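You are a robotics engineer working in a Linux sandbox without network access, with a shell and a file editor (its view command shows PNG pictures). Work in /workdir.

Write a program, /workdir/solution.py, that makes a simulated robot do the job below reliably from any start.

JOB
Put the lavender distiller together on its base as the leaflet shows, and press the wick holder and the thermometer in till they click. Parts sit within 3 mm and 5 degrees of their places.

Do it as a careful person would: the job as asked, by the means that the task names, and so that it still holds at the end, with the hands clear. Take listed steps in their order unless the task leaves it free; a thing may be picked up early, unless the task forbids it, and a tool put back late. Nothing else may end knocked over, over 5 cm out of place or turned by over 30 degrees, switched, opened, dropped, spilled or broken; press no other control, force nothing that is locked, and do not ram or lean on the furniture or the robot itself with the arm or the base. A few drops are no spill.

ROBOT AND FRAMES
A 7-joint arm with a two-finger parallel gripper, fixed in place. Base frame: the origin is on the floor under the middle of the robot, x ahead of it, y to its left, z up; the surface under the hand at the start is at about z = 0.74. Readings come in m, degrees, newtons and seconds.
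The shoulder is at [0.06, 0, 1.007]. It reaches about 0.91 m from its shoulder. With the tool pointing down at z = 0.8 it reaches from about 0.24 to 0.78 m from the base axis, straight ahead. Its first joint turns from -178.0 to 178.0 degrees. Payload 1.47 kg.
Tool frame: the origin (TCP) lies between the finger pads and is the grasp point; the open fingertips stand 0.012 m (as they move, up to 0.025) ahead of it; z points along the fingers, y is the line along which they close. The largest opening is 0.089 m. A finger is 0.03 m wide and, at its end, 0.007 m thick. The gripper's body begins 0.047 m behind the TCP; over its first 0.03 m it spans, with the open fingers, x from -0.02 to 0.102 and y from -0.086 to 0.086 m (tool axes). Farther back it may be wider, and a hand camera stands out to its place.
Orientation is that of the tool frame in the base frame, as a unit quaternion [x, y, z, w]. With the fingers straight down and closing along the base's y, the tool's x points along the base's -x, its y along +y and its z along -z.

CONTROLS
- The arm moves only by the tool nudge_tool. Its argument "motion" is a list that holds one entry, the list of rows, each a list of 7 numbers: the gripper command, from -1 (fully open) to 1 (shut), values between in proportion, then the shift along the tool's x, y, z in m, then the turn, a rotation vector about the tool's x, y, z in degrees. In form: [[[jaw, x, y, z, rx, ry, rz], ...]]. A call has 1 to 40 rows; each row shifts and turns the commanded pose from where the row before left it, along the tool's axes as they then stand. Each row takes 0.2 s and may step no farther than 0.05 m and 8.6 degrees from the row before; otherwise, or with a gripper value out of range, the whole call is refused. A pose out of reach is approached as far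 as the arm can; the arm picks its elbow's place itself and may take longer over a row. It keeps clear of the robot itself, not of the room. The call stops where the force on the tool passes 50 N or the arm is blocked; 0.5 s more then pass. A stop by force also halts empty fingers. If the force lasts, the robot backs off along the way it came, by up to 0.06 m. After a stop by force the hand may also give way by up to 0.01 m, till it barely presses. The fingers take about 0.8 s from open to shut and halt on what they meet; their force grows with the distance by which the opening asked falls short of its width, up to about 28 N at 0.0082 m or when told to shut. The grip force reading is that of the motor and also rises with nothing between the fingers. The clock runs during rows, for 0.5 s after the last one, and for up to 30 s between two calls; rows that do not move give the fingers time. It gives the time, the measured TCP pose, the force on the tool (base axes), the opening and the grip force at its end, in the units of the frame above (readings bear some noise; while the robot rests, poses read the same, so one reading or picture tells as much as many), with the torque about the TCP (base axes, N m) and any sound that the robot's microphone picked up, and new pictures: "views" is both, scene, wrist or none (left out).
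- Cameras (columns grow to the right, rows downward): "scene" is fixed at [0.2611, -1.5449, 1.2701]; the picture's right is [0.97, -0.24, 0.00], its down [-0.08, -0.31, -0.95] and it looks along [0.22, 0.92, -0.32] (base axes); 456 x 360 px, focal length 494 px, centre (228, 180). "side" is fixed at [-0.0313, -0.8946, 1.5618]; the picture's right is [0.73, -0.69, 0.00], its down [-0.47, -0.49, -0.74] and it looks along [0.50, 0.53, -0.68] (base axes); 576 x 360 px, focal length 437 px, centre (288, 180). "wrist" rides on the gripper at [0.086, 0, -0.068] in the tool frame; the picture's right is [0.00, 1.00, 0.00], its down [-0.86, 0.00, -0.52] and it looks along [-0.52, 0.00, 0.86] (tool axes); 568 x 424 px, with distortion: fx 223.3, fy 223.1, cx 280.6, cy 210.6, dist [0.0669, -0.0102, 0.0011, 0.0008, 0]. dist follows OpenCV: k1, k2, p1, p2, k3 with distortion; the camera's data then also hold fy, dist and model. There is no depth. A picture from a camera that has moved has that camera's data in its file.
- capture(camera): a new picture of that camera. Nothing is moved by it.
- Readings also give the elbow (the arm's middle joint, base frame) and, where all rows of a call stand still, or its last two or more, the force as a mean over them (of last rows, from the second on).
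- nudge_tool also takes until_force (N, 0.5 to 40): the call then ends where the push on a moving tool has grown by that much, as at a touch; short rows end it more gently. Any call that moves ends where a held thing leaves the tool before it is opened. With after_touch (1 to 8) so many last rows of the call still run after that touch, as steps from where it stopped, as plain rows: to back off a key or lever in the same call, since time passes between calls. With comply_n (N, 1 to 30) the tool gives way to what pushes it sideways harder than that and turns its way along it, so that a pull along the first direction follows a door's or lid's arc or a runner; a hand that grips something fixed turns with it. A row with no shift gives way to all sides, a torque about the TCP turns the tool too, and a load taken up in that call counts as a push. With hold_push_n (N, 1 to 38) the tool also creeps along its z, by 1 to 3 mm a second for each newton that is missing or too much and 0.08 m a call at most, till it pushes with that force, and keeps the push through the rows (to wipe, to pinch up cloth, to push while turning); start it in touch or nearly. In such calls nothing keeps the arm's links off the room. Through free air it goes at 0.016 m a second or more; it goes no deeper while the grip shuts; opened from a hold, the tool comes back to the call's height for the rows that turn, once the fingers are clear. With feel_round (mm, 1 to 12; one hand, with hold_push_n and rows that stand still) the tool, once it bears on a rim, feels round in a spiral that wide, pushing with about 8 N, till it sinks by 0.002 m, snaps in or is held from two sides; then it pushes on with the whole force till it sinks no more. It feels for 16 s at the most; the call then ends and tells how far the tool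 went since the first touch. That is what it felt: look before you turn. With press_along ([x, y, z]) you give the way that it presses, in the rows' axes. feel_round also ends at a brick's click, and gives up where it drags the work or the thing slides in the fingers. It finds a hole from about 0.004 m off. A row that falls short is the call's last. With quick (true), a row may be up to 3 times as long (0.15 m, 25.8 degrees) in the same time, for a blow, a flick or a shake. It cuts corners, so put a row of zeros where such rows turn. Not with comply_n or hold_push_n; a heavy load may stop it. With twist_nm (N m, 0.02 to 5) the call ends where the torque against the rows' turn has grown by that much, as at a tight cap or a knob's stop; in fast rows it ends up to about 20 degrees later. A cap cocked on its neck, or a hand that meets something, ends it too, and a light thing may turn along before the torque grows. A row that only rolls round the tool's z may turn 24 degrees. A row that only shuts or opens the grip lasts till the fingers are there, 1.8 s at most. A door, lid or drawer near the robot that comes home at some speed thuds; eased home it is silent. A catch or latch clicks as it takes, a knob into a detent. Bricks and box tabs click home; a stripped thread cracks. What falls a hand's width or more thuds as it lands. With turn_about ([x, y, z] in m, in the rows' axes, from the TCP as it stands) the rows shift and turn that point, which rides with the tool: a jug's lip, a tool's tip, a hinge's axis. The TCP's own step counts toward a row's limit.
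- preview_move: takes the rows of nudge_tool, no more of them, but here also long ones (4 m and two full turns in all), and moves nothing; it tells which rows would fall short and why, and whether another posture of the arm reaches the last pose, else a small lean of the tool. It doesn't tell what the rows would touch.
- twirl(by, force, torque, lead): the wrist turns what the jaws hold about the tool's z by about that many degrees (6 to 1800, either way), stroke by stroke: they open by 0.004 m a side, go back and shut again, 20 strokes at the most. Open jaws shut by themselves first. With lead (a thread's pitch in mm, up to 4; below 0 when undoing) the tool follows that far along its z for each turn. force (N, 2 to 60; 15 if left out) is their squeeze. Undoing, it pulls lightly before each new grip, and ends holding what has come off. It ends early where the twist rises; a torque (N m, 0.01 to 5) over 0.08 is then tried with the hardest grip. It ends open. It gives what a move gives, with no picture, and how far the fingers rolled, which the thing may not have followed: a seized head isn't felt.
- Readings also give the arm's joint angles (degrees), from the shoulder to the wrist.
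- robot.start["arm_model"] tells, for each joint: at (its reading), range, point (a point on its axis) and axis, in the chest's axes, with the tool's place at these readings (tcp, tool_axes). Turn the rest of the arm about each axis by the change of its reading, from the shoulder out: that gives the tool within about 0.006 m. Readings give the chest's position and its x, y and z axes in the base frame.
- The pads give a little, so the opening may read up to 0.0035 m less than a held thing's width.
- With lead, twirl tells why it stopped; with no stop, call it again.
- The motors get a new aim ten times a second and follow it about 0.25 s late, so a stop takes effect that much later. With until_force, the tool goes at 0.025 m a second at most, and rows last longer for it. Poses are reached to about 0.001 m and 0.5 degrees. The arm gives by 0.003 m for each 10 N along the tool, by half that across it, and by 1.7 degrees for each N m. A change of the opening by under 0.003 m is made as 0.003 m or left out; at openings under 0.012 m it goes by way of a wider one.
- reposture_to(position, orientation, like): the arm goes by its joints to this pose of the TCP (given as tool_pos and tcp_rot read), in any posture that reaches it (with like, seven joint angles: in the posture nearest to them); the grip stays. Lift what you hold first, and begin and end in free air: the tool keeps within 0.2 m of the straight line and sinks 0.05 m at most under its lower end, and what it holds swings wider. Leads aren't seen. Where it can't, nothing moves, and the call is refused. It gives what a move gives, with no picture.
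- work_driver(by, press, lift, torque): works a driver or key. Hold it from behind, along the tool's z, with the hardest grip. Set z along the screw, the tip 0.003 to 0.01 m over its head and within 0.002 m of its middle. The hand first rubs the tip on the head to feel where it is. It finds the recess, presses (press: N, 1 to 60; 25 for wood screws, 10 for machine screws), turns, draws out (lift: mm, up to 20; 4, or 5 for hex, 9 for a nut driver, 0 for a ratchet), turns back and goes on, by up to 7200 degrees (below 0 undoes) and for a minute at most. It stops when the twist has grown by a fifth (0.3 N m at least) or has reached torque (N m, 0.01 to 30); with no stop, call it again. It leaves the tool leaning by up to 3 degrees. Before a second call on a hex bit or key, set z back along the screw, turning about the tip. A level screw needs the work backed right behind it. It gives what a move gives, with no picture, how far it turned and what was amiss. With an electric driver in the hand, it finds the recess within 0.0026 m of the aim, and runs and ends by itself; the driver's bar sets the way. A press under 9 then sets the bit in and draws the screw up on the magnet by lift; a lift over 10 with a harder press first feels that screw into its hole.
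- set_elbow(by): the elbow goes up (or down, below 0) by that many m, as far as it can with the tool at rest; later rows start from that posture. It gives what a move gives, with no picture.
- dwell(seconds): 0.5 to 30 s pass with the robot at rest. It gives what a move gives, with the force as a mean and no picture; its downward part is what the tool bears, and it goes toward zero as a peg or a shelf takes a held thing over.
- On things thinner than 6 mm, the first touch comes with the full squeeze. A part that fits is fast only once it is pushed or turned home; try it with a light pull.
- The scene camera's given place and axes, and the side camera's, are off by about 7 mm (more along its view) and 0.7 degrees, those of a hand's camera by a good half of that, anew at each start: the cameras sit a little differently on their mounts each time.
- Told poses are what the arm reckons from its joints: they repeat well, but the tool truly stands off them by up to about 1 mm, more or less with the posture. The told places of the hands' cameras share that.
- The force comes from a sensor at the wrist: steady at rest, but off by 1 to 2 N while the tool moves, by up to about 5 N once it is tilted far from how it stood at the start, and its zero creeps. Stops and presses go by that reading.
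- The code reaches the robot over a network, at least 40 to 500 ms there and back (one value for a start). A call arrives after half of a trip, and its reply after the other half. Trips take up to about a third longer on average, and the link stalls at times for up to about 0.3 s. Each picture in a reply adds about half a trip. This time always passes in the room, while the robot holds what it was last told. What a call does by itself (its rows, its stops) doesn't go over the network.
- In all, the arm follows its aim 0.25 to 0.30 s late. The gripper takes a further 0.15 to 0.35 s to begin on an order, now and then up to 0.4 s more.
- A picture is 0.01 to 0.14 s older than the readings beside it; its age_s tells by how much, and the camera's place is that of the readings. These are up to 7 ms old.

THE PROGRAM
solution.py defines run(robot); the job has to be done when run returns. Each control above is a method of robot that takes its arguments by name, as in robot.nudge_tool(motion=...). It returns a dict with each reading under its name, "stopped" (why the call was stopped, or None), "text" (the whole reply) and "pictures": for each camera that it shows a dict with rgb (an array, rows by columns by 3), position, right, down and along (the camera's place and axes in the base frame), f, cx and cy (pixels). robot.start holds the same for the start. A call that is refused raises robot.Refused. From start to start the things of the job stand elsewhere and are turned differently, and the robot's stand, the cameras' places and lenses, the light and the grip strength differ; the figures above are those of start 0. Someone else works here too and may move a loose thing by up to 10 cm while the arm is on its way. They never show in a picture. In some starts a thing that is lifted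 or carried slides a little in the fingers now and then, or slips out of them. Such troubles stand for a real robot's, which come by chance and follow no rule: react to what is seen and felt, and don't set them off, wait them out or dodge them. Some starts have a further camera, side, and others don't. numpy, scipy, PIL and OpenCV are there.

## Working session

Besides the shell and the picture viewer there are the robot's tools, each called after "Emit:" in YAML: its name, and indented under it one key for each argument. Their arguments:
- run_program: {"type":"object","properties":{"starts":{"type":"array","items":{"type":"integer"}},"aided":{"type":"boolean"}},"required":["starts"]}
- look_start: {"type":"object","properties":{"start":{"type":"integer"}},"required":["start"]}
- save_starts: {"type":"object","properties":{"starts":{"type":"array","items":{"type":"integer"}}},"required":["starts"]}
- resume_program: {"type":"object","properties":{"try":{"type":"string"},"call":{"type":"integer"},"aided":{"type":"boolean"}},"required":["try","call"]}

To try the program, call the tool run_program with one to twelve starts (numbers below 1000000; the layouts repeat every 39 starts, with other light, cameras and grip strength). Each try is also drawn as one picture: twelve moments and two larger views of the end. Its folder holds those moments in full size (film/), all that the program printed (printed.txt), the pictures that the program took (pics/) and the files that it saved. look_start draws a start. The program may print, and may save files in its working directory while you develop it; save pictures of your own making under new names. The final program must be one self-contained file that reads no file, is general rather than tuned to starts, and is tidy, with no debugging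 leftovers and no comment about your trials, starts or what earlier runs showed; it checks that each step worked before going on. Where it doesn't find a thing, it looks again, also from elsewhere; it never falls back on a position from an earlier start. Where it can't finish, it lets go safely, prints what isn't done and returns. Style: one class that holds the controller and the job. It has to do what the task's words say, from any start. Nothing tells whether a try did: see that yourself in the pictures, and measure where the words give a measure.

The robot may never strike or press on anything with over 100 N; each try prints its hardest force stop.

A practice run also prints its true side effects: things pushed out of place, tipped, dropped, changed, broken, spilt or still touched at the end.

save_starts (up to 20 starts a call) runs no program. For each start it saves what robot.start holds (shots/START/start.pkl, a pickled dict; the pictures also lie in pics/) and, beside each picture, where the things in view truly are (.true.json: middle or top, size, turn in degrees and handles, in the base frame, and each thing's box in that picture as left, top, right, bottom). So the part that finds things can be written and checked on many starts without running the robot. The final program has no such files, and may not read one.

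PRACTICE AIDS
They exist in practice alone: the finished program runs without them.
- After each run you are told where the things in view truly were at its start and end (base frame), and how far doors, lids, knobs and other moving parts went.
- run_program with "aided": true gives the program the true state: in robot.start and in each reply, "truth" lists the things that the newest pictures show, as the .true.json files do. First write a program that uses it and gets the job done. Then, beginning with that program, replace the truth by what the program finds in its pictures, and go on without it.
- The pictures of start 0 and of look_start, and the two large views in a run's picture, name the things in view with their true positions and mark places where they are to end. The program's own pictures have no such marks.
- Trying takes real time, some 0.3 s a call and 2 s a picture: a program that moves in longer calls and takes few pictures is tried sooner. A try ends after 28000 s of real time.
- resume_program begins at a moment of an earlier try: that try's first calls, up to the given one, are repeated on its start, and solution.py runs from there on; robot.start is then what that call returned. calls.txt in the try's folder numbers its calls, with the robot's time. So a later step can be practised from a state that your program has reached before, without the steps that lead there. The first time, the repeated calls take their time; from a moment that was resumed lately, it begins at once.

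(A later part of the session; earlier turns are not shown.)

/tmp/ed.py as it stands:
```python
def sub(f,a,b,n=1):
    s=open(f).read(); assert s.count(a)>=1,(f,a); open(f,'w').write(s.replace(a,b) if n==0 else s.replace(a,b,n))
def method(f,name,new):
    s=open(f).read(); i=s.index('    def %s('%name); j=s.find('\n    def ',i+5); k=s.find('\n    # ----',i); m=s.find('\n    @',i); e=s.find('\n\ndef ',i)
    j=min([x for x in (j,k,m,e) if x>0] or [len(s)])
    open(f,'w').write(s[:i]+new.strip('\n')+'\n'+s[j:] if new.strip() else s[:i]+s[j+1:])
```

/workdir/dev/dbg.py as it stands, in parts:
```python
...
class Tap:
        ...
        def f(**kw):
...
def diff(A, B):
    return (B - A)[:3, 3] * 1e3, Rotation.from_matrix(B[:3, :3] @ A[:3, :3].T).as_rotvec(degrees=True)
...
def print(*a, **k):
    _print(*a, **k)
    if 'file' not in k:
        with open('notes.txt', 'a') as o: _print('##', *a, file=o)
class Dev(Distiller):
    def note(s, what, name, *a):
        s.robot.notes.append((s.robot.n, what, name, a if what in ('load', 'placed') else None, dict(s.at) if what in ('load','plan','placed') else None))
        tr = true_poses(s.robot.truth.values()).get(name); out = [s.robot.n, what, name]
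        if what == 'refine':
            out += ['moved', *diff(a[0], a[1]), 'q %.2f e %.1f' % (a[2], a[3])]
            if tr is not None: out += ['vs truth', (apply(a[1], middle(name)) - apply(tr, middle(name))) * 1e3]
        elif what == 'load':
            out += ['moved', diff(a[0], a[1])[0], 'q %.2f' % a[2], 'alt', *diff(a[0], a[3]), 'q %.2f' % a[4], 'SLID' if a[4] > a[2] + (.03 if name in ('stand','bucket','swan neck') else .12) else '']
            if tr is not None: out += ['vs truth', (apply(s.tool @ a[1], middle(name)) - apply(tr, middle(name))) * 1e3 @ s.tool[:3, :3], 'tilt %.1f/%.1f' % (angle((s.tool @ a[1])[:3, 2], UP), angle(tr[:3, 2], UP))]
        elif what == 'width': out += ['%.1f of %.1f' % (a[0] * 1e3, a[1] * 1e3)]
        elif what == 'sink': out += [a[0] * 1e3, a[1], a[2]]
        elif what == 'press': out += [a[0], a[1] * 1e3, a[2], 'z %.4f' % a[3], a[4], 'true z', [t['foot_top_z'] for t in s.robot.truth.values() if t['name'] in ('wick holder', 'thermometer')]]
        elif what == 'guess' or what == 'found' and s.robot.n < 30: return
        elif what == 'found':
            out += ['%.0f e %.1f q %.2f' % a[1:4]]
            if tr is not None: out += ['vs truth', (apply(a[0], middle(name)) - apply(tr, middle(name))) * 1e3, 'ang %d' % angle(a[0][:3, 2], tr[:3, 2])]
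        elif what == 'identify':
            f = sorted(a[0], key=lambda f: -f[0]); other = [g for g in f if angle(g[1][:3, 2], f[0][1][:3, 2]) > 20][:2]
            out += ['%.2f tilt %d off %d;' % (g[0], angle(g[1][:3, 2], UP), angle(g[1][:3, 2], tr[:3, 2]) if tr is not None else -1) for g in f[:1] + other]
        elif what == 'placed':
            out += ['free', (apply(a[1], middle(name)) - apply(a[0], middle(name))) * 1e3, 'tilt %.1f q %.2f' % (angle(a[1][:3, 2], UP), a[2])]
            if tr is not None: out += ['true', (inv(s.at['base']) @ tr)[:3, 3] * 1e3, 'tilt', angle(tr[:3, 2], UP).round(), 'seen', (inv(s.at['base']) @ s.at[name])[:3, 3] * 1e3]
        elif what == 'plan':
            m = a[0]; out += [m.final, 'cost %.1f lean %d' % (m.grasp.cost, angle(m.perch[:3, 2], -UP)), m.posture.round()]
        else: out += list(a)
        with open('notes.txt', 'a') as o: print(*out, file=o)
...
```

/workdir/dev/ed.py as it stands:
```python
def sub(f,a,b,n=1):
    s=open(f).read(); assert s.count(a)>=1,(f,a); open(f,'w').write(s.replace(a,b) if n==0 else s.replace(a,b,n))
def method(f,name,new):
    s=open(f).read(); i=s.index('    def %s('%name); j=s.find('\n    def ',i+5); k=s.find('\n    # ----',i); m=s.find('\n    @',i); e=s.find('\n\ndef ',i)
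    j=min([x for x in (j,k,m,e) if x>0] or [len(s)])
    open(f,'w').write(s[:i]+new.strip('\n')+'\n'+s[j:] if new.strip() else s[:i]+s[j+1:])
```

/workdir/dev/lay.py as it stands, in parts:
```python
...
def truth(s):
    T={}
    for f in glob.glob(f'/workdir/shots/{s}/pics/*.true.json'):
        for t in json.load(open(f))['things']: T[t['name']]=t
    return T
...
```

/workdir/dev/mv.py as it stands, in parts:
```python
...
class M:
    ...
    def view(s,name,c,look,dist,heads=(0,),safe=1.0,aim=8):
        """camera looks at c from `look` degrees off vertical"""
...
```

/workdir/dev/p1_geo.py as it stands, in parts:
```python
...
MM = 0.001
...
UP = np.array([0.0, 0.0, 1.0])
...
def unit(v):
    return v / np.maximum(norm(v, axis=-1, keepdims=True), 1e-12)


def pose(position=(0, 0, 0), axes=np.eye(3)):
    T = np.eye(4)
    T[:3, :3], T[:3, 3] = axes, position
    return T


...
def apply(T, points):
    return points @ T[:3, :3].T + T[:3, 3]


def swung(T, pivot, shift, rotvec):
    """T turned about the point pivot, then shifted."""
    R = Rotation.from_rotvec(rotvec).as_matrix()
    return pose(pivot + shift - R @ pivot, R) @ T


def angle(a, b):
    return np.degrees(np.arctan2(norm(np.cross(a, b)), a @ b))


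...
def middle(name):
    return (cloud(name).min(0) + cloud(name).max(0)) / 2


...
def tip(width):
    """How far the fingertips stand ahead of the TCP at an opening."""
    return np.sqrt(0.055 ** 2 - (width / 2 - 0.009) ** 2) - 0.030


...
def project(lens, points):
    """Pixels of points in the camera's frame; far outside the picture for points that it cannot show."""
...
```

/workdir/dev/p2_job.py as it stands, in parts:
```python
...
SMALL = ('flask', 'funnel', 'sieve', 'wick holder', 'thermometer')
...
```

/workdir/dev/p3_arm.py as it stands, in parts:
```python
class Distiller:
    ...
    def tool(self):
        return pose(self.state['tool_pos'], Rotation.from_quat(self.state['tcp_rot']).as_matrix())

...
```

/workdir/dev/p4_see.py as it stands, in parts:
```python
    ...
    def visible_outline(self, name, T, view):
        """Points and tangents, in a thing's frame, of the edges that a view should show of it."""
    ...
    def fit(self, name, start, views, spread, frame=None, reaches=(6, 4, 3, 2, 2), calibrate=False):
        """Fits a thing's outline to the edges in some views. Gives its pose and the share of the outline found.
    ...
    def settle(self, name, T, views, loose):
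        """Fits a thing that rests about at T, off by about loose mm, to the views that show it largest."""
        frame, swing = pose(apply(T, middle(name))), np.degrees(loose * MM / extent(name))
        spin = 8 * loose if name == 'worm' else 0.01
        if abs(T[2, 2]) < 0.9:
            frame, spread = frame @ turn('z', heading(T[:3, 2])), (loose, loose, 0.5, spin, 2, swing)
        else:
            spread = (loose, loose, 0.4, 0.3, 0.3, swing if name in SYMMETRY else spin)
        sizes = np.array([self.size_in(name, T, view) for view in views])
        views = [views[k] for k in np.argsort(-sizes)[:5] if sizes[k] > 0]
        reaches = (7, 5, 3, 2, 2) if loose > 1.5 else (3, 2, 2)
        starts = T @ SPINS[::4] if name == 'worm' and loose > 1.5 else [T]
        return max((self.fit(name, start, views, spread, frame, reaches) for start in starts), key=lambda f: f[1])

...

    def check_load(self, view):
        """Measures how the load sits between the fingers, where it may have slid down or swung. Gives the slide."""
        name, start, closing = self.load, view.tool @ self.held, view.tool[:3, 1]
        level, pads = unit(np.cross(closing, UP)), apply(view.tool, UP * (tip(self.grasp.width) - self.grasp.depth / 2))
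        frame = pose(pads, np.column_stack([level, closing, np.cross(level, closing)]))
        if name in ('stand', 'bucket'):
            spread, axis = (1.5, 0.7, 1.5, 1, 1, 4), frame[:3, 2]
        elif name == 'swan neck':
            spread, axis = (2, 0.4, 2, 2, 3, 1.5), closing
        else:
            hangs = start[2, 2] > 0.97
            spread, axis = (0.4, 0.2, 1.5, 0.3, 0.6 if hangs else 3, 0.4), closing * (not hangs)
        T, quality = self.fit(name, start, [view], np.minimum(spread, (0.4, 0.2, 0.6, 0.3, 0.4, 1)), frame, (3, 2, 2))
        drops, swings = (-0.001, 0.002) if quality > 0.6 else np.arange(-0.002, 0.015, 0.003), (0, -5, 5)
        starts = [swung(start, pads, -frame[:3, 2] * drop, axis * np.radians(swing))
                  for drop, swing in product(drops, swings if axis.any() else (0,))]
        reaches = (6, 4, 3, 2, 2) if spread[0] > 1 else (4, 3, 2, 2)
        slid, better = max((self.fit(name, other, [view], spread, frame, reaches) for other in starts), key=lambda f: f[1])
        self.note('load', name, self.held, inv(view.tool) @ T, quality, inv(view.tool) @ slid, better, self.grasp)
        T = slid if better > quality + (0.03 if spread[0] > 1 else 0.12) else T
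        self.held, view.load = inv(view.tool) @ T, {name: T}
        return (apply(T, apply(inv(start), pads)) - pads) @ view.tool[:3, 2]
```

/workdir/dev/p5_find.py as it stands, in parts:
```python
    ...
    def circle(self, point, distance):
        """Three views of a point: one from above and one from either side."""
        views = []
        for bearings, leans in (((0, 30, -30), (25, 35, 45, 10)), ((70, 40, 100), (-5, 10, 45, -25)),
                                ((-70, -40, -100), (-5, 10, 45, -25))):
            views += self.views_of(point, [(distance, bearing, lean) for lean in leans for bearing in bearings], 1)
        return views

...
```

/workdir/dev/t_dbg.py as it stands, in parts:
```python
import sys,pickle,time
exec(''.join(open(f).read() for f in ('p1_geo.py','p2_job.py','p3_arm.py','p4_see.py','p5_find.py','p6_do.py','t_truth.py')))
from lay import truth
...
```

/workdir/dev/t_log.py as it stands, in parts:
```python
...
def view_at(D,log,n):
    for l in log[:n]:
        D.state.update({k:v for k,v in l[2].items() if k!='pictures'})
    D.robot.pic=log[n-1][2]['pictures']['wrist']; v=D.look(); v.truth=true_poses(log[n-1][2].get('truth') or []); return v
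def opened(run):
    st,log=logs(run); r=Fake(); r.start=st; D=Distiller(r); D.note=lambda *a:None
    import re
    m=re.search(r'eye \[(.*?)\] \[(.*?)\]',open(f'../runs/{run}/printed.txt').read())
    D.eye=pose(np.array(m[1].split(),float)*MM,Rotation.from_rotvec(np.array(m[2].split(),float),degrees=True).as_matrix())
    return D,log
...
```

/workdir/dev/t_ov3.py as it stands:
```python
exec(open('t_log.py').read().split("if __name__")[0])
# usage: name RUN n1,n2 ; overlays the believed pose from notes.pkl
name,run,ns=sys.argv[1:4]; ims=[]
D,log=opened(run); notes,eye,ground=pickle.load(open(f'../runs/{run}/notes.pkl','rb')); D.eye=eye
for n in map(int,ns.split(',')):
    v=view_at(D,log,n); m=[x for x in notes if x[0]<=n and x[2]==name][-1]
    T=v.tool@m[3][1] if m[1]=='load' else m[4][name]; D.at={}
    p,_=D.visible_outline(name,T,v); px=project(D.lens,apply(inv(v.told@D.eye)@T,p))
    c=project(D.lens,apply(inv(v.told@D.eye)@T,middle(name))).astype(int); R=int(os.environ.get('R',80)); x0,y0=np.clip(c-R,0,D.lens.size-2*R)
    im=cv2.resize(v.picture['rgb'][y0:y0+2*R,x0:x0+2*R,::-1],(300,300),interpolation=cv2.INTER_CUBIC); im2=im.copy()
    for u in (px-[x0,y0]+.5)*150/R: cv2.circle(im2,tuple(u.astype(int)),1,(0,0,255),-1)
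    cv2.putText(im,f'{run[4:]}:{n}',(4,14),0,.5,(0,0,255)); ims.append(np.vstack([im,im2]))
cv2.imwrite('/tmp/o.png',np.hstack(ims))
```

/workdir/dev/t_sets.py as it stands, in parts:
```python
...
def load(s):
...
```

```bash
cd /workdir; grep -E ' worm' runs/015_start22/notes.txt | grep -v sink | cut -c1-200 | sed -n 2,40p; cd dev; R=110 python3 t_ov3.py worm 015_start22 379,384,387,401,416
```

```text
39 plan worm False cost 0.8 lean 1 [ -9.  -6.   0. 135.   1.  52. -18.]
44 refine worm moved [-0.1 -1.3 -0.6] [-2.4 -0.3  0.3] q 0.69 e 2.7 vs truth [-2.4  0.3 -2.3]
46 refine worm moved [0.2 0.4 0.3] [ 1.4  0.  -0.2] q 0.68 e 2.9 vs truth [-2.2  0.5 -1.8]
48 width worm 53.3 of 54.2
50 load worm moved [-0.1 -0.   0.5] q 0.60 alt [ 0.1 -0.2 -0.2] [-0.   0.7  0.1] q 0.65  vs truth [-1.6 -0.2  1.7] tilt 89.9/90.0
53 load worm moved [ 0.4 -0.2  0. ] q 0.46 alt [ 0.7 -0.   0.7] [0.  0.3 0. ] q 0.63 SLID vs truth [-1.  -0.8  1.3] tilt 90.3/91.0
60 refine worm moved [-2.3  0.4  0.1] [  4.4 -32.7  -0.3] q 0.46 e 2.3 vs truth [1.9 0.1 1.1]
368 identify worm 1.00 tilt 90 off 89; 0.52 tilt 89 off 90; 0.29 tilt 0 off 89;
368 refine worm moved [-0.2  0.1 -0.8] [-0.7  5.5 -0. ] q 0.71 e 2.5 vs truth [-0.8  0.1 -1.7]
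368 plan worm True cost 0.8 lean 42 [ 65.  43.   0.  69. -23. 104. -31.]
373 refine worm moved [ 0.6 -0.  -0.7] [-2.8 27.7  0.2] q 0.69 e 2.9 vs truth [-0.3  0.1 -1.4]
375 refine worm moved [-0.1  0.4  0.4] [ 0.1 -1.4 -0.1] q 0.65 e 2.4 vs truth [-0.3  0.5 -1.1]
377 width worm 20.7 of 20.6
379 load worm moved [ 0.  -0.4  0.1] q 0.27 alt [ 2.4 -0.9  2.1] [ 0.3 -5.2  0.3] q 0.39  vs truth [-7.8 -1.  -7.3] tilt 89.0/73.0
384 load worm moved [-0.   0.1 -0. ] q 0.27 alt [ 2.3 -0.1 -2.2] [0. 0. 0.] q 0.29  vs truth [-11.6  -1.2  -8.8] tilt 0.2/19.0
387 load worm moved [-0. -0.  0.] q 0.23 alt [ 1.2 -0.1 -1.7] [ 0.  -0.4  0. ] q 0.24  vs truth [-11.1  -0.1  -8.2] tilt 0.4/19.0
402 load worm moved [ 0.  -0.3  0.1] q 0.41 alt [-2.9 -0.6  2.2] [ 0.2 -0.2  0.2] q 0.42  vs truth [-6.4 -0.4 -4.2] tilt 0.4/10.0
417 load worm moved [ 0.1 -0.3 -0. ] q 0.40 alt [-6.1 -0.4  4.7] [ 0.2 -0.4  0.2] q 0.41  vs truth [-5.  -0.7 -3.4] tilt 0.4/8.0
432 load worm moved [ 0.1 -0.1  0.2] q 0.39 alt [-10.6  -0.7   9.1] [ 0.2 -0.2  0.2] q 0.42  vs truth [-4.3 -0.4 -3.1] tilt 0.2/6.0
437 placed worm free [-1.6 -0.7 -0.1] tilt 1.5 q 0.56 true [76.3 -2.4 99.8] tilt 0.0 seen [73.6 -0.4 99. ]
437 refine worm moved [-0.2  0.4 -0.1] [0.4 0.3 2.9] q 0.46 e 2.9 vs truth [-2.9  1.8 -0.9]
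471 refine worm moved [-0.   0.3  0. ] [ 0.  -0.1 -0.2] q 0.39 e 2.0 vs truth [-3.   2.1 -0.9]
512 refine worm moved [-0.2  0.  -0. ] [ 0.  -0.  -0.1] q 0.65 e 0.4 vs truth [-3.2  2.1 -0.9]Traceback (most recent call last):
  File "/workdir/dev/t_ov3.py", line 6, in <module>
    v=view_at(D,log,n); m=[x for x in notes if x[0]<=n and x[2]==name][-1]
  File "<string>", line 8, in view_at
KeyError: 'wrist'
```

View /tmp/o.png

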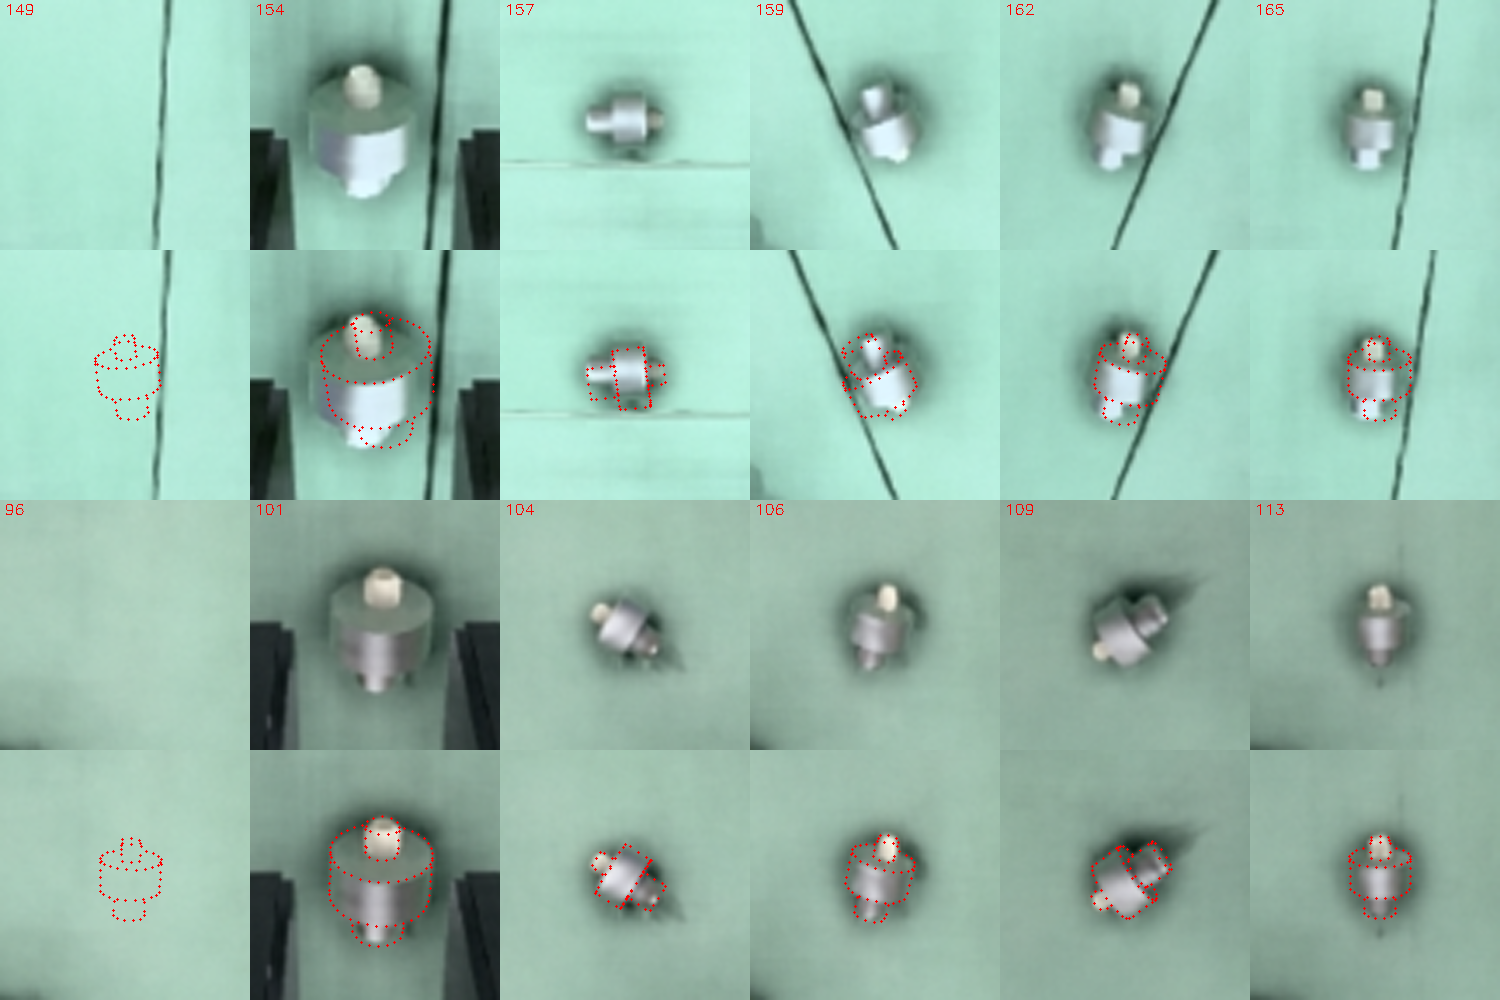

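```bash
cd /workdir/dev; export OMP_NUM_THREADS=1; cat > /tmp/e.py <<'EOF'
exec(open('ed.py').read())
method('p4_see.py','check_load','''    def best_fit(self, name, starts, *arguments):
        return max((self.fit(name, start, *arguments) for start in starts), key=lambda fitted: fitted[1])

    def check_load(self, view):
        """Measures how the load sits between the fingers, where it may have slid down or swung. Gives the slide."""
        name, start, closing = self.load, view.tool @ self.held, view.tool[:3, 1]
        level, pads = unit(np.cross(closing, UP)), apply(view.tool, UP * (tip(self.grasp.width) - self.grasp.depth / 2))
        frame = pose(pads, np.column_stack([level, closing, np.cross(level, closing)]))
        if name in ('stand', 'bucket'):
            spread, axis = (1.5, 0.7, 1.5, 1, 1, 4), frame[:3, 2]
        elif name == 'swan neck':
            spread, axis = (2, 0.4, 2, 2, 3, 1.5), closing
        else:
            hangs = start[2, 2] > 0.97 and name != 'worm'
            spread, axis = (0.4, 0.2, 1.5, 0.3, 0.6 if hangs else 3, 0.4), closing * (not hangs)

        def moved(drops, swings, axis):
            return [swung(start, pads, -frame[:3, 2] * drop * MM, axis * np.radians(swing))
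                    for drop, swing in product(drops, swings if axis.any() else [0])]

        T, quality = self.fit(name, start, [view], np.minimum(spread, (0.4, 0.2, 0.6, 0.3, 0.4, 1)), frame, (3, 2, 2))
        starts = moved((-1, 2) if quality > 0.6 else range(-2, 15, 3), (0, -5, 5), axis)
        slid, better = self.best_fit(name, starts, [view], spread, frame, (4 + 2 * (spread[0] > 1), 4, 3, 2, 2))
        self.note('load', name, self.held, inv(view.tool) @ T, quality, inv(view.tool) @ slid, better, self.grasp)
        if better > quality + (0.03 if spread[0] > 1 else 0.12):
            T, quality = slid, better
        if quality < 0.55 and name not in SMALL:
            starts = moved((0, 6), range(-48, 49, 6), closing)
            slid, better = self.best_fit(name, starts, [view], np.maximum(spread, (1.5, 0, 2, 0, 3, 0)), frame)
            self.note('swung', name, T, slid, quality, better)
            T = slid if better > quality + 0.1 else T
        self.held, view.load = inv(view.tool) @ T, {name: T}
        return (apply(T, apply(inv(start), pads)) - pads) @ view.tool[:3, 2]
''')
sub('p4_see.py',"return max((self.fit(name, start, views, spread, frame, reaches) for start in starts), key=lambda f: f[1])","return self.best_fit(name, starts, views, spread, frame, reaches)")
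sub('dbg.py',"        elif what == 'width':","        elif what == 'swung': out += [*diff(a[0], a[1]), 'q %.2f -> %.2f' % a[2:4]]\n        elif what == 'width':")
EOF
python3 /tmp/e.py; cat > t_load.py <<'EOF'
exec(open('t_log.py').read().split("if __name__")[0])
only=os.environ.get('N')
for run in sys.argv[1:]:
    D,log=opened(run); notes,eye,ground=pickle.load(open(f'../runs/{run}/notes.pkl','rb')); D.eye=eye; D.ground=ground; last=None
    for n,what,name,a,at in notes:
        if what=='plan': last=None
        if what!='load' or only and name not in only: continue
        D.load,D.held,D.grasp,D.at=name,a[0] if last is None else last,a[5],dict(at); v=view_at(D,log,n); q=[]
        D.note=lambda w,_,*b: q.append('%s %.2f/%.2f'%(w,b[2],b[4] if w=='load' else b[3]))
        t=time.process_time(); s=D.check_load(v); last=D.held; T=v.tool@D.held; tr=v.truth.get(name)
        if len(q)>1 or only: print(run[4:],n,name,*q,'slide %.1f'%(s*1e3),*(['err',(apply(T,middle(name))-apply(tr,middle(name)))*1e3@v.tool[:3,:3],'tilt %.1f/%.1f'%(angle(T[:3,2],UP),angle(tr[:3,2],UP))] if tr is not None else []),'%.1fs'%(time.process_time()-t))
EOF
N=worm python3 t_load.py 015_start22 015_start12;  python3 t_load.py 015_start22 015_start12 | grep -v worm
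```

```text
start22 50 worm load 0.60/0.65 slide -0.0 err [-1.6 -0.2  1.7] tilt 89.9/90.0 0.2s
start22 53 worm load 0.46/0.67 slide 0.4 err [-0.7 -0.8  1.9] tilt 90.1/91.0 0.6s
start22 379 worm load 0.27/0.41 swung 0.41/0.50 slide 9.4 err [-2.1 -1.2 -1.4] tilt 94.3/73.0 1.3s
start22 384 worm load 0.33/0.37 swung 0.33/0.37 slide 0.2 err [-6.  -1.5 -2.7] tilt 5.1/19.0 1.5s
start22 387 worm load 0.32/0.38 swung 0.32/0.37 slide 0.0 err [-5.5 -0.6 -2.2] tilt 5.1/19.0 1.5s
start22 402 worm load 0.37/0.47 swung 0.37/0.43 slide 0.0 err [-0.8 -0.8  1.8] tilt 5.2/10.0 1.5s
start22 417 worm load 0.36/0.47 swung 0.36/0.42 slide 0.0 err [ 0.4 -0.8  2.7] tilt 5.4/8.0 1.5s
start22 432 worm load 0.31/0.45 swung 0.45/0.46 slide 1.4 err [-3.9 -0.6  1. ] tilt 11.4/6.0 1.5s
start12 335 worm load 0.65/0.67 slide -0.6 err [-0.5 -0.7 -0.1] tilt 0.1/0.0 0.1s
start12 339 worm load 0.49/0.54 swung 0.49/0.54 slide -0.2 err [ 1.4 -0.7 -4.2] tilt 0.5/0.0 1.6s
start22 451 basket load 0.52/0.59 swung 0.52/0.58 slide -0.4 err [-1.1  0.2  0.9] tilt 0.5/0.0 0.7s
start12 397 helmet load 0.55/0.55 swung 0.55/0.52 slide -0.0 err [-1.2 -0.9  1.1] tilt 0.3/1.0 0.9s
```

```bash
cd /workdir/dev; export OMP_NUM_THREADS=1; cat > t_q.py <<'EOF'
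exec(open('t_log.py').read().split("if __name__")[0])
run='015_start22'; name='worm'
D,log=opened(run); notes,eye,ground=pickle.load(open(f'../runs/{run}/notes.pkl','rb')); D.eye=eye
ims=[]; a0=[x for x in notes if x[0]==379][0][3]; g=a0[5]; print(g.depth,g.width,inv(a0[0])*[1,1,1,1e3])
for n in (375,379,384,402):
    v=view_at(D,log,n); D.at={}; T=v.tool@a0[0] if n>375 else [x for x in notes if x[0]==368][0][4][name]
    c=apply(T,middle(name)); tr=apply(v.truth[name],middle(name))
    if n>375:
        pads=apply(v.tool,UP*(tip(g.width)-g.depth/2))
        for sw in range(-30,31,3):
            S=swung(T,pads,0,v.tool[:3,1]*np.radians(sw)); F,q=D.fit(name,S,[v],(1,1,1,1,1,1),pose(pads))
            if n<390: print(n,sw,'%.0f'%angle(S[:3,2],UP),(apply(S,middle(name))-tr)*1e3,'%.2f'%q)
        T=min((swung(T,pads,0,v.tool[:3,1]*np.radians(sw)) for sw in range(-30,31)),key=lambda S:norm(apply(S,middle(name))-tr+[.001,0,.001]))
    p,_=D.visible_outline(name,T,v); px=project(D.lens,apply(inv(v.told@D.eye)@T,p))
    c=project(D.lens,apply(inv(v.told@D.eye)@T,middle(name))).astype(int); R=100; x0,y0=np.clip(c-R,0,D.lens.size-2*R)
    im=cv2.resize(v.picture['rgb'][y0:y0+2*R,x0:x0+2*R,::-1],(380,380),interpolation=cv2.INTER_CUBIC); im2=im.copy()
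    for u in (px-[x0,y0]+.5)*190/R: cv2.circle(im2,tuple(u.astype(int)),1,(255,0,0),-1)
    ims.append(np.vstack([im,im2]))
cv2.imwrite('/tmp/o.png',np.hstack(ims))
EOF
python3 t_q.py
```

```text
0.014353044850870867 0.0206 [[   0.5    0.7    0.5   -9. ]
 [   0.5   -0.7    0.5   -9. ]
 [   0.7   -0.    -0.7  116.8]
 [   0.     0.     0.  1000. ]]
379 -30 119 [-3.9  4.8 34.3] 0.11
379 -27 116 [-3.6  3.7 32.1] 0.14
379 -24 113 [-3.3  2.6 29.9] 0.14
379 -21 110 [-3.   1.7 27.6] 0.13
379 -18 107 [-2.7  0.9 25.2] 0.10
379 -15 104 [-2.5  0.3 22.9] 0.12
379 -12 101 [-2.2 -0.3 20.4] 0.12
379 -9 98 [-2.  -0.7 18. ] 0.27
379 -6 95 [-1.8 -1.  15.6] 0.26
379 -3 92 [-1.6 -1.1 13.1] 0.24
379 0 89 [-1.4 -1.1 10.6] 0.26
379 3 86 [-1.2 -1.   8.1] 0.30
379 6 83 [-1.1 -0.8  5.7] 0.40
379 9 80 [-1.  -0.5  3.2] 0.39
379 12 77 [-0.8  0.   0.8] 0.50
379 15 74 [-0.8  0.6 -1.6] 0.77
379 18 71 [-0.7  1.4 -4. ] 0.51
379 21 68 [-0.6  2.2 -6.3] 0.33
379 24 65 [-0.6  3.2 -8.6] 0.36
379 27 62 [ -0.6   4.3 -10.8] 0.29
379 30 59 [ -0.6   5.5 -13. ] 0.28
384 -30 30 [-36.6   9.8   3.9] 0.15
384 -27 27 [-34.5   9.3   2.7] 0.14
384 -24 24 [-32.4   8.8   1.6] 0.14
384 -21 21 [-30.1   8.3   0.6] 0.15
384 -18 18 [-27.9   7.7  -0.2] 0.20
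384 -15 15 [-25.6   7.2  -1. ] 0.23
384 -12 12 [-23.2   6.6  -1.6] 0.31
384 -9 9 [-20.9   6.1  -2. ] 0.23
384 -6 6 [-18.5   5.5  -2.4] 0.29
384 -3 3 [-16.1   4.9  -2.6] 0.36
384 0 0 [-13.6   4.3  -2.7] 0.27
384 3 3 [-11.2   3.8  -2.6] 0.23
384 6 6 [-8.8  3.2 -2.5] 0.31
384 9 9 [-6.4  2.6 -2.2] 0.39
384 12 12 [-4.1  2.  -1.7] 0.48
384 15 15 [-1.7  1.5 -1.2] 0.59
384 18 18 [ 0.6  0.9 -0.5] 0.56
384 21 21 [2.9 0.4 0.3] 0.27
384 24 24 [ 5.1 -0.1  1.3] 0.19
384 27 27 [ 7.3 -0.7  2.3] 0.22
384 30 30 [ 9.5 -1.2  3.5] 0.20
```

View /tmp/o.png

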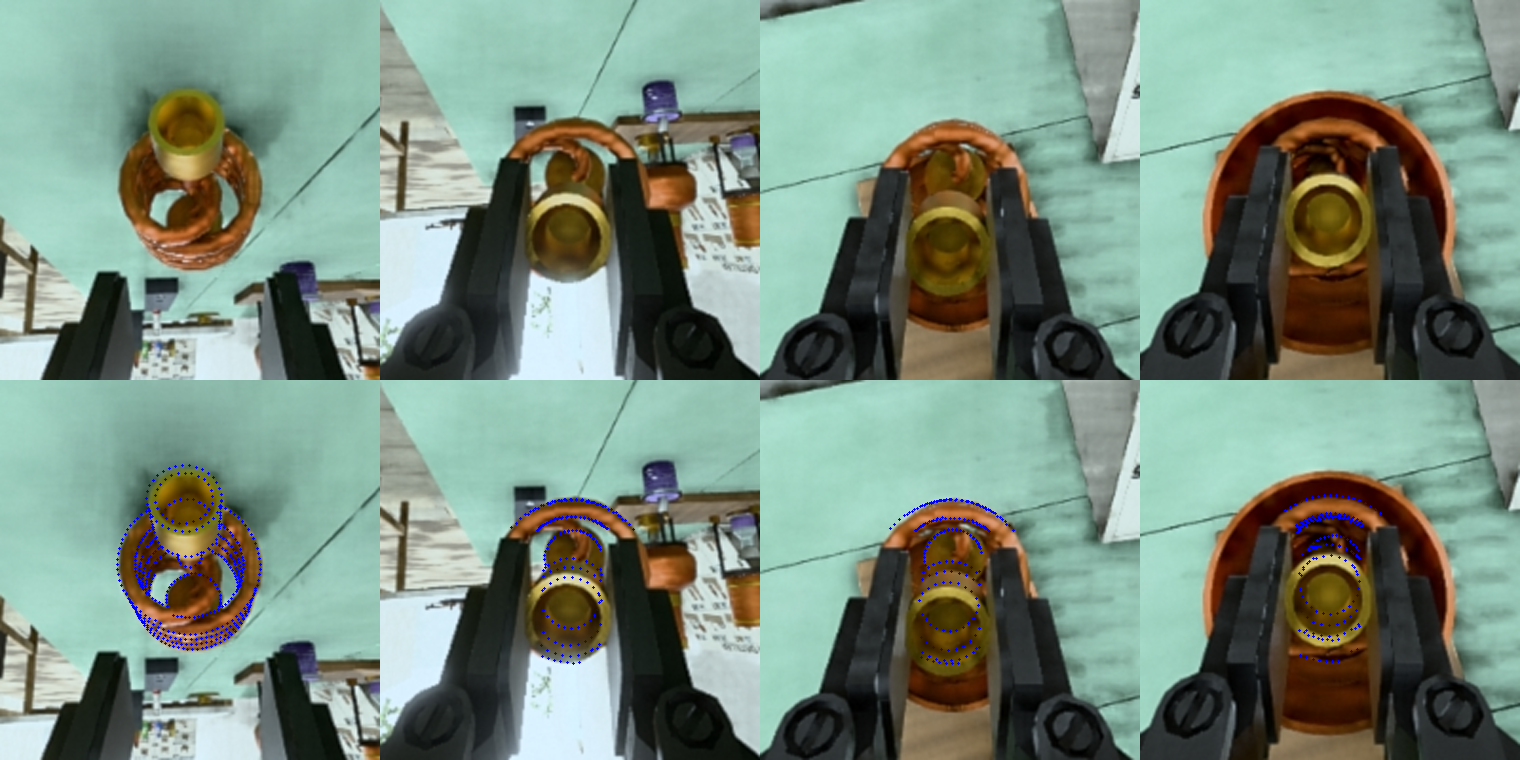

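```bash
cd /workdir/dev; export OMP_NUM_THREADS=1; cat > /tmp/e.py <<'EOF'
exec(open('ed.py').read())
sub('p4_see.py',"starts = moved((0, 6), range(-48, 49, 6), closing)","starts = moved((0, 4, 8), np.arange(-45, 46, 2.5), closing)")
sub('p4_see.py',"np.maximum(spread, (1.5, 0, 2, 0, 3, 0)), frame)","np.maximum(spread, (1, 0, 1.5, 0, 2, 0)), frame, (5, 3, 2, 2))")
sub('p4_see.py',"if better > quality + (0.03 if spread[0] > 1 else 0.12):","if better > max(quality + (0.03 if spread[0] > 1 else 0.12), 0.44):")
sub('p4_see.py',"if quality < 0.55 and name not in SMALL:","if quality < 0.52 and name not in SMALL:")
EOF
python3 /tmp/e.py; N=worm python3 t_load.py 015_start22 015_start12;  python3 t_load.py 015_start22 015_start12 | grep -v worm
```

```text
start22 50 worm load 0.60/0.65 slide -0.0 err [-1.6 -0.2  1.7] tilt 89.9/90.0 0.2s
start22 53 worm load 0.46/0.67 slide 0.4 err [-0.7 -0.8  1.9] tilt 90.1/91.0 0.6s
start22 379 worm load 0.27/0.41 swung 0.27/0.76 slide -0.9 err [ 1.5 -0.4  0.1] tilt 73.4/73.0 2.3s
start22 384 worm load 0.53/0.61 slide 0.0 err [-1.7 -0.8 -1. ] tilt 16.4/19.0 0.5s
start22 387 worm load 0.50/0.61 swung 0.50/0.62 slide 4.7 err [-5.6 -0.   5.4] tilt 19.6/19.0 2.6s
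start22 402 worm load 0.39/0.66 slide -0.0 err [-5.2 -0.4  6.2] tilt 13.6/10.0 0.5s
start22 417 worm load 0.42/0.59 slide 3.1 err [-10.   -0.1   8. ] tilt 10.1/8.0 0.5s
start22 432 worm load 0.48/0.62 slide 2.4 err [-12.4   0.    9.9] tilt 8.9/6.0 0.5s
start12 335 worm load 0.65/0.67 slide -0.6 err [-0.5 -0.7 -0.1] tilt 0.1/0.0 0.1s
start12 339 worm load 0.49/0.54 swung 0.49/0.55 slide -0.2 err [ 1.4 -0.7 -4.2] tilt 0.5/0.0 2.8s
```

```bash
cd /workdir/dev; export OMP_NUM_THREADS=1; cat > /tmp/e.py <<'EOF'
exec(open('ed.py').read())
method('p4_see.py','check_load','''    def check_load(self, view):
        """Measures how the load sits between the fingers, where it may have slid down or swung. Gives the slide."""
        name, start, closing = self.load, view.tool @ self.held, view.tool[:3, 1]
        level, pads = unit(np.cross(closing, UP)), apply(view.tool, UP * (tip(self.grasp.width) - self.grasp.depth / 2))
        frame = pose(pads, np.column_stack([level, closing, np.cross(level, closing)]))

        def slide(T):
            return apply(T @ inv(start), pads) - pads

        def likeliest(drops, swings, axis, spread, reaches):
            starts = [swung(start, pads, -frame[:3, 2] * drop * MM, axis * np.radians(swing))
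                      for drop, swing in product(drops, swings if axis.any() else [0])]
            fits = [self.fit(name, moved, [view], spread, frame, reaches) for moved in starts]
            return max(((T, share - 12 * max(norm(slide(T)) - 0.002, 0)) for T, share in fits), key=lambda f: f[1])

        if name in ('stand', 'bucket'):
            spread, axis = (1.5, 0.7, 1.5, 1, 1, 4), frame[:3, 2]
        elif name == 'swan neck':
            spread, axis = (2, 0.4, 2, 2, 3, 1.5), closing
        else:
            hangs = start[2, 2] > 0.97 and name != 'worm'
            spread, axis = (0.4, 0.2, 1.5, 0.3, 0.6 if hangs else 3, 0.4), closing * (not hangs)
        T, quality = self.fit(name, start, [view], np.minimum(spread, (0.4, 0.2, 0.6, 0.3, 0.4, 1)), frame, (3, 2, 2))
        slid, better = likeliest((-1, 2) if quality > 0.6 else range(-1, 15, 3), (0, -4, 4), axis, spread,
                                 (6, 4, 3, 2, 2) if spread[0] > 1 else (4, 3, 2, 2))
        self.note('load', name, self.held, inv(view.tool) @ T, quality, inv(view.tool) @ slid, better, self.grasp)
        if better > max(quality + (0.03 if spread[0] > 1 else 0.1), 0.38):
            T, quality = slid, better
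        if quality < 0.52 and name not in SMALL:
            slid, better = likeliest((0, 4, 8), np.arange(-45, 46, 2.5), closing,
                                     np.maximum(spread, (1, 0, 1.5, 0, 2, 0)), (5, 3, 2, 2))
            self.note('swung', name, T, slid, quality, better)
            T = slid if better > quality + 0.1 else T
        self.held, view.load = inv(view.tool) @ T, {name: T}
        return slide(T) @ view.tool[:3, 2]
''')
s=open('p4_see.py').read()
a=s.index("    def best_fit"); b=s.index("    def check_load")
s=s[:a]+s[b:]
s=s.replace("return self.best_fit(name, starts, views, spread, frame, reaches)","return max((self.fit(name, start, views, spread, frame, reaches) for start in starts), key=lambda f: f[1])")
open('p4_see.py','w').write(s)
EOF
python3 /tmp/e.py; N=worm python3 t_load.py 015_start22 015_start12;  python3 t_load.py 015_start22 015_start12 | grep -v worm; grep -h SLID ../runs/01[345]*/notes.txt | cut -c1-170
```

```text
start22 50 worm load 0.60/0.65 slide -0.0 err [-1.6 -0.2  1.7] tilt 89.9/90.0 0.2s
start22 53 worm load 0.46/0.55 swung 0.46/0.61 slide -0.5 err [-0.2 -0.8  1. ] tilt 90.3/91.0 2.8s
start22 379 worm load 0.27/0.32 swung 0.27/0.76 slide -0.9 err [ 1.5 -0.4  0.1] tilt 73.4/73.0 2.1s
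start22 384 worm load 0.53/0.59 slide 0.0 err [-1.7 -0.8 -1. ] tilt 16.4/19.0 0.4s
start22 387 worm load 0.50/0.52 swung 0.50/0.55 slide 0.3 err [-1.5  0.3 -0.2] tilt 16.6/19.0 2.7s
start22 402 worm load 0.39/0.55 slide 3.6 err [-4.3 -0.4  5. ] tilt 11.6/10.0 0.4s
start22 417 worm load 0.41/0.58 slide -3.2 err [-2.5 -0.1  0.5] tilt 7.9/8.0 0.4s
start22 432 worm load 0.60/0.61 slide -0.2 err [-1.6  0.2  0.4] tilt 7.5/6.0 0.1s
start12 335 worm load 0.65/0.67 slide -0.6 err [-0.5 -0.7 -0.1] tilt 0.1/0.0 0.1s
start12 339 worm load 0.49/0.52 swung 0.49/0.54 slide -0.2 err [ 1.4 -0.7 -4.2] tilt 0.5/0.0 2.8s
53 load worm moved [ 0.2 -0.1  0.1] q 0.48 alt [ 1.  -0.1  0.3] [0.  0.3 0.2] q 0.66 SLID vs truth [-0.8 -0.2  0.9] tilt 89.8/90.0
73 load burner moved [ 0.7  0.1 -0.1] q 0.46 alt [-0.2  0.2  3.1] [-0.1 -1.3 -0. ] q 0.74 SLID vs truth [-1.  -0.1 -2.5] tilt 0.6/1.0
147 load wick holder moved [-0.2  0.1  0. ] q 0.44 alt [-4.   0.1  3. ] [-0.  -1.1 -0. ] q 0.58 SLID vs truth [-0.8 -0.9  1.7] tilt 91.3/90.0
152 load wick holder moved [ 0.2 -0.1 -0. ] q 0.55 alt [ 0.9 -0.1 -1.1] [-0.1 -3.7  0.1] q 0.68 SLID vs truth [-3.6  0.6  4.6] tilt 0.2/1.0
305 load wick holder moved [ 0.1 -0.  -0. ] q 0.25 alt [-0.7 -0.  -0.5] [-0.  1.  0.] q 0.39 SLID vs truth [ 0.   0.1 10.8] tilt 0.8/42.0
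376 load wick holder moved [-0.4  0.  -0.2] q 0.46 alt [-2.2  0.   0.2] [-0.  -1.7  0.1] q 0.61 SLID vs truth [-0.9  0.4  1.2] tilt 89.9/92.0
401 load wick holder moved [-0.1 -0.  -0. ] q 0.57 alt [ 0.1 -0.  -2.1] [-0.  -8.2  0. ] q 0.79 SLID vs truth [-0.3 -0.8  2.2] tilt 0.2/1.0
420 load wick holder moved [-0.1  0.1  0. ] q 0.42 alt [-3.2  0.3  0.5] [ 0.  -7.7 -0. ] q 0.64 SLID vs truth [-1.2 -0.7  1.9] tilt 0.3/0.0
531 load wick holder moved [-0.4 -0.  -0.2] q 0.53 alt [-1.8 -0.   0.1] [ 0.  -1.2  0. ] q 0.68 SLID vs truth [-1.3  0.8  1.6] tilt 90.0/91.0
574 load wick holder moved [-0.3  0.  -0.1] q 0.54 alt [-0.8  0.1 -1.9] [-0.1 -7.3  0. ] q 0.72 SLID vs truth [-0.2 -0.6  2.3] tilt 0.2/1.0
744 load wick holder moved [ 0.1 -0.1  0.1] q 0.43 alt [-3.  -0.2  3.1] [ 0.  -5.2  0. ] q 0.57 SLID vs truth [-0.7 -0.3  0.1] tilt 0.2/0.0
832 load wick holder moved [-0.1 -0.1 -0.1] q 0.21 alt [-2.4 -0.2 -0.7] [-0.1 -1.3  0. ] q 0.51 SLID vs truth [-0.1  0.1  5.1] tilt 0.4/4.0
62 load flask moved [-0.2  0.2 -0.1] q 0.77 alt [-6.8 -0.   4. ] [ 0.  -7.3  0. ] q 0.98 SLID vs truth [-1.  -0.1 -0.9] tilt 0.4/0.0
65 load flask moved [ 0.4 -0.   0.2] q 0.54 alt [ 1.8 -1.6  3.8] [1.  1.8 0.2] q 0.90 SLID vs truth [-4.   2.1  5.3] tilt 0.0/7.0
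92 load wick holder moved [ 0.3 -0.1  0.3] q 0.51 alt [-0.5 -0.3  2.4] [ 0.   2.9 -0. ] q 0.66 SLID vs truth [-1.1 -0.4  1.1] tilt 90.2/90.0
316 load stand moved [-0.2  0.4  0.1] q 0.30 alt [-0.3  0.   1.2] [-0.2 -0.1  0.5] q 0.69 SLID vs truth [-0.7  0.5  0.3] tilt 0.4/0.0
478 load swan neck moved [-0.1 -0.1  0.1] q 0.28 alt [-9.6  0.2  4.5] [-0.1 -6.8 -0.3] q 0.40 SLID vs truth [-0.9  0.3 -9.6] tilt 0.4/4.0
191 load pot moved [-0.   0.1 -0.4] q 0.60 alt [ 0.2 -0.5 -1.2] [0.1 0.1 0. ] q 0.76 SLID vs truth [-0.2  0.2  0.5] tilt 0.5/0.0
209 load stand moved [ 0.1 -0.5  0. ] q 0.27 alt [0.4 0.3 2.2] [-0.   1.6 -0.2] q 0.47 SLID vs truth [ 3.4 -1.9 -1. ] tilt 0.3/1.0
418 load bucket moved [-0.4 -0.1 -0.2] q 0.26 alt [-1.8  0.   1.7] [ 0.1  0.3 -0.3] q 0.46 SLID vs truth [0.5 1.7 1.1] tilt 0.3/1.0
421 load bucket moved [-0.   0.1  0.2] q 0.50 alt [ 1.3  0.  -3.3] [ 0.5 -0.  -0.3] q 0.72 SLID vs truth [-1.4 -0.9  2.9] tilt 0.6/1.0
573 load swan neck moved [-0.7  0.  -0.2] q 0.58 alt [-0.6 -0.  -1.8] [ 0.2 -0.3 -0.1] q 0.80 SLID vs truth [-1.4  0.  -0.1] tilt 0.1/0.0
261 load stand moved [-0.  -0.  -0.5] q 0.66 alt [-0.3  0.1 -0.9] [ 0.2 -0.1 -0.3] q 0.71 SLID vs truth [-1.2 -1.   0.5] tilt 0.3/0.0
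296 load bucket moved [-0.6  0.5  0.2] q 0.36 alt [-0.7  1.2 -1. ] [-1.   0.2  1. ] q 0.74 SLID vs truth [-1.2 -0.8  1. ] tilt 0.5/1.0
414 load swan neck moved [-0.5 -0.2  0.1] q 0.68 alt [-1.9 -0.7  0.1] [ 0.7 -0.8  0.5] q 0.80 SLID vs truth [-2.9  0.6  0.7] tilt 0.6/1.0
417 load swan neck moved [ 0.7 -0.1 -0.4] q 0.74 alt [ 3.5 -0.5 -0.6] [ 0.1  1.6 -0. ] q 0.80 SLID vs truth [-1.9 -0.2 -0.4] tilt 0.5/2.0
435 load thermometer moved [-0.2 -0.  -0.3] q 0.58 alt [-1.6 -0.   1.3] [ 0.  -1.1  0. ] q 0.77 SLID vs truth [-0.9 -0.4  0. ] tilt 0.3/0.0
53 load worm moved [ 0.4 -0.2  0. ] q 0.46 alt [ 0.7 -0.   0.7] [0.  0.3 0. ] q 0.63 SLID vs truth [-1.  -0.8  1.3] tilt 90.3/91.0
292 load stand moved [-0.6 -0.3 -0.4] q 0.47 alt [-0.   1.3 -1.2] [ 0.   0.2 -0.9] q 0.71 SLID vs truth [-0.5 -0.   1.3] tilt 0.1/0.0
332 load bucket moved [-1.1 -0.   0. ] q 0.53 alt [-1.3  0.3 -0.3] [ 0.1 -0.1  1.3] q 0.67 SLID vs truth [-0.8 -0.2 -0.3] tilt 0.5/0.0
336 load bucket moved [ 0.3 -0.3 -0.1] q 0.28 alt [ 0.7 -1.6  1.4] [ 0.4  0.  -0.7] q 0.65 SLID vs truth [-1.   0.7 -0.8] tilt 0.3/0.0
508 load swan neck moved [-0.2  0.1  0. ] q 0.31 alt [-2.5 -0.3 -0.3] [ 0.8 -1.   0.4] q 0.81 SLID vs truth [-1.6  0.8  0.7] tilt 0.2/1.0
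512 load swan neck moved [-0.1  0.1  0.1] q 0.51 alt [5.5 3.4 8.3] [-2.3  4.3 -2.1] q 0.63 SLID vs truth [-2.6  1.  -0. ] tilt 0.6/2.0
530 load thermometer moved [-0.5  0.   0.1] q 0.44 alt [ 0.3  0.1 -2.1] [-0.  -0.1 -0. ] q 0.56 SLID vs truth [-0.8 -0.1  0.3] tilt 0.4/0.0
```

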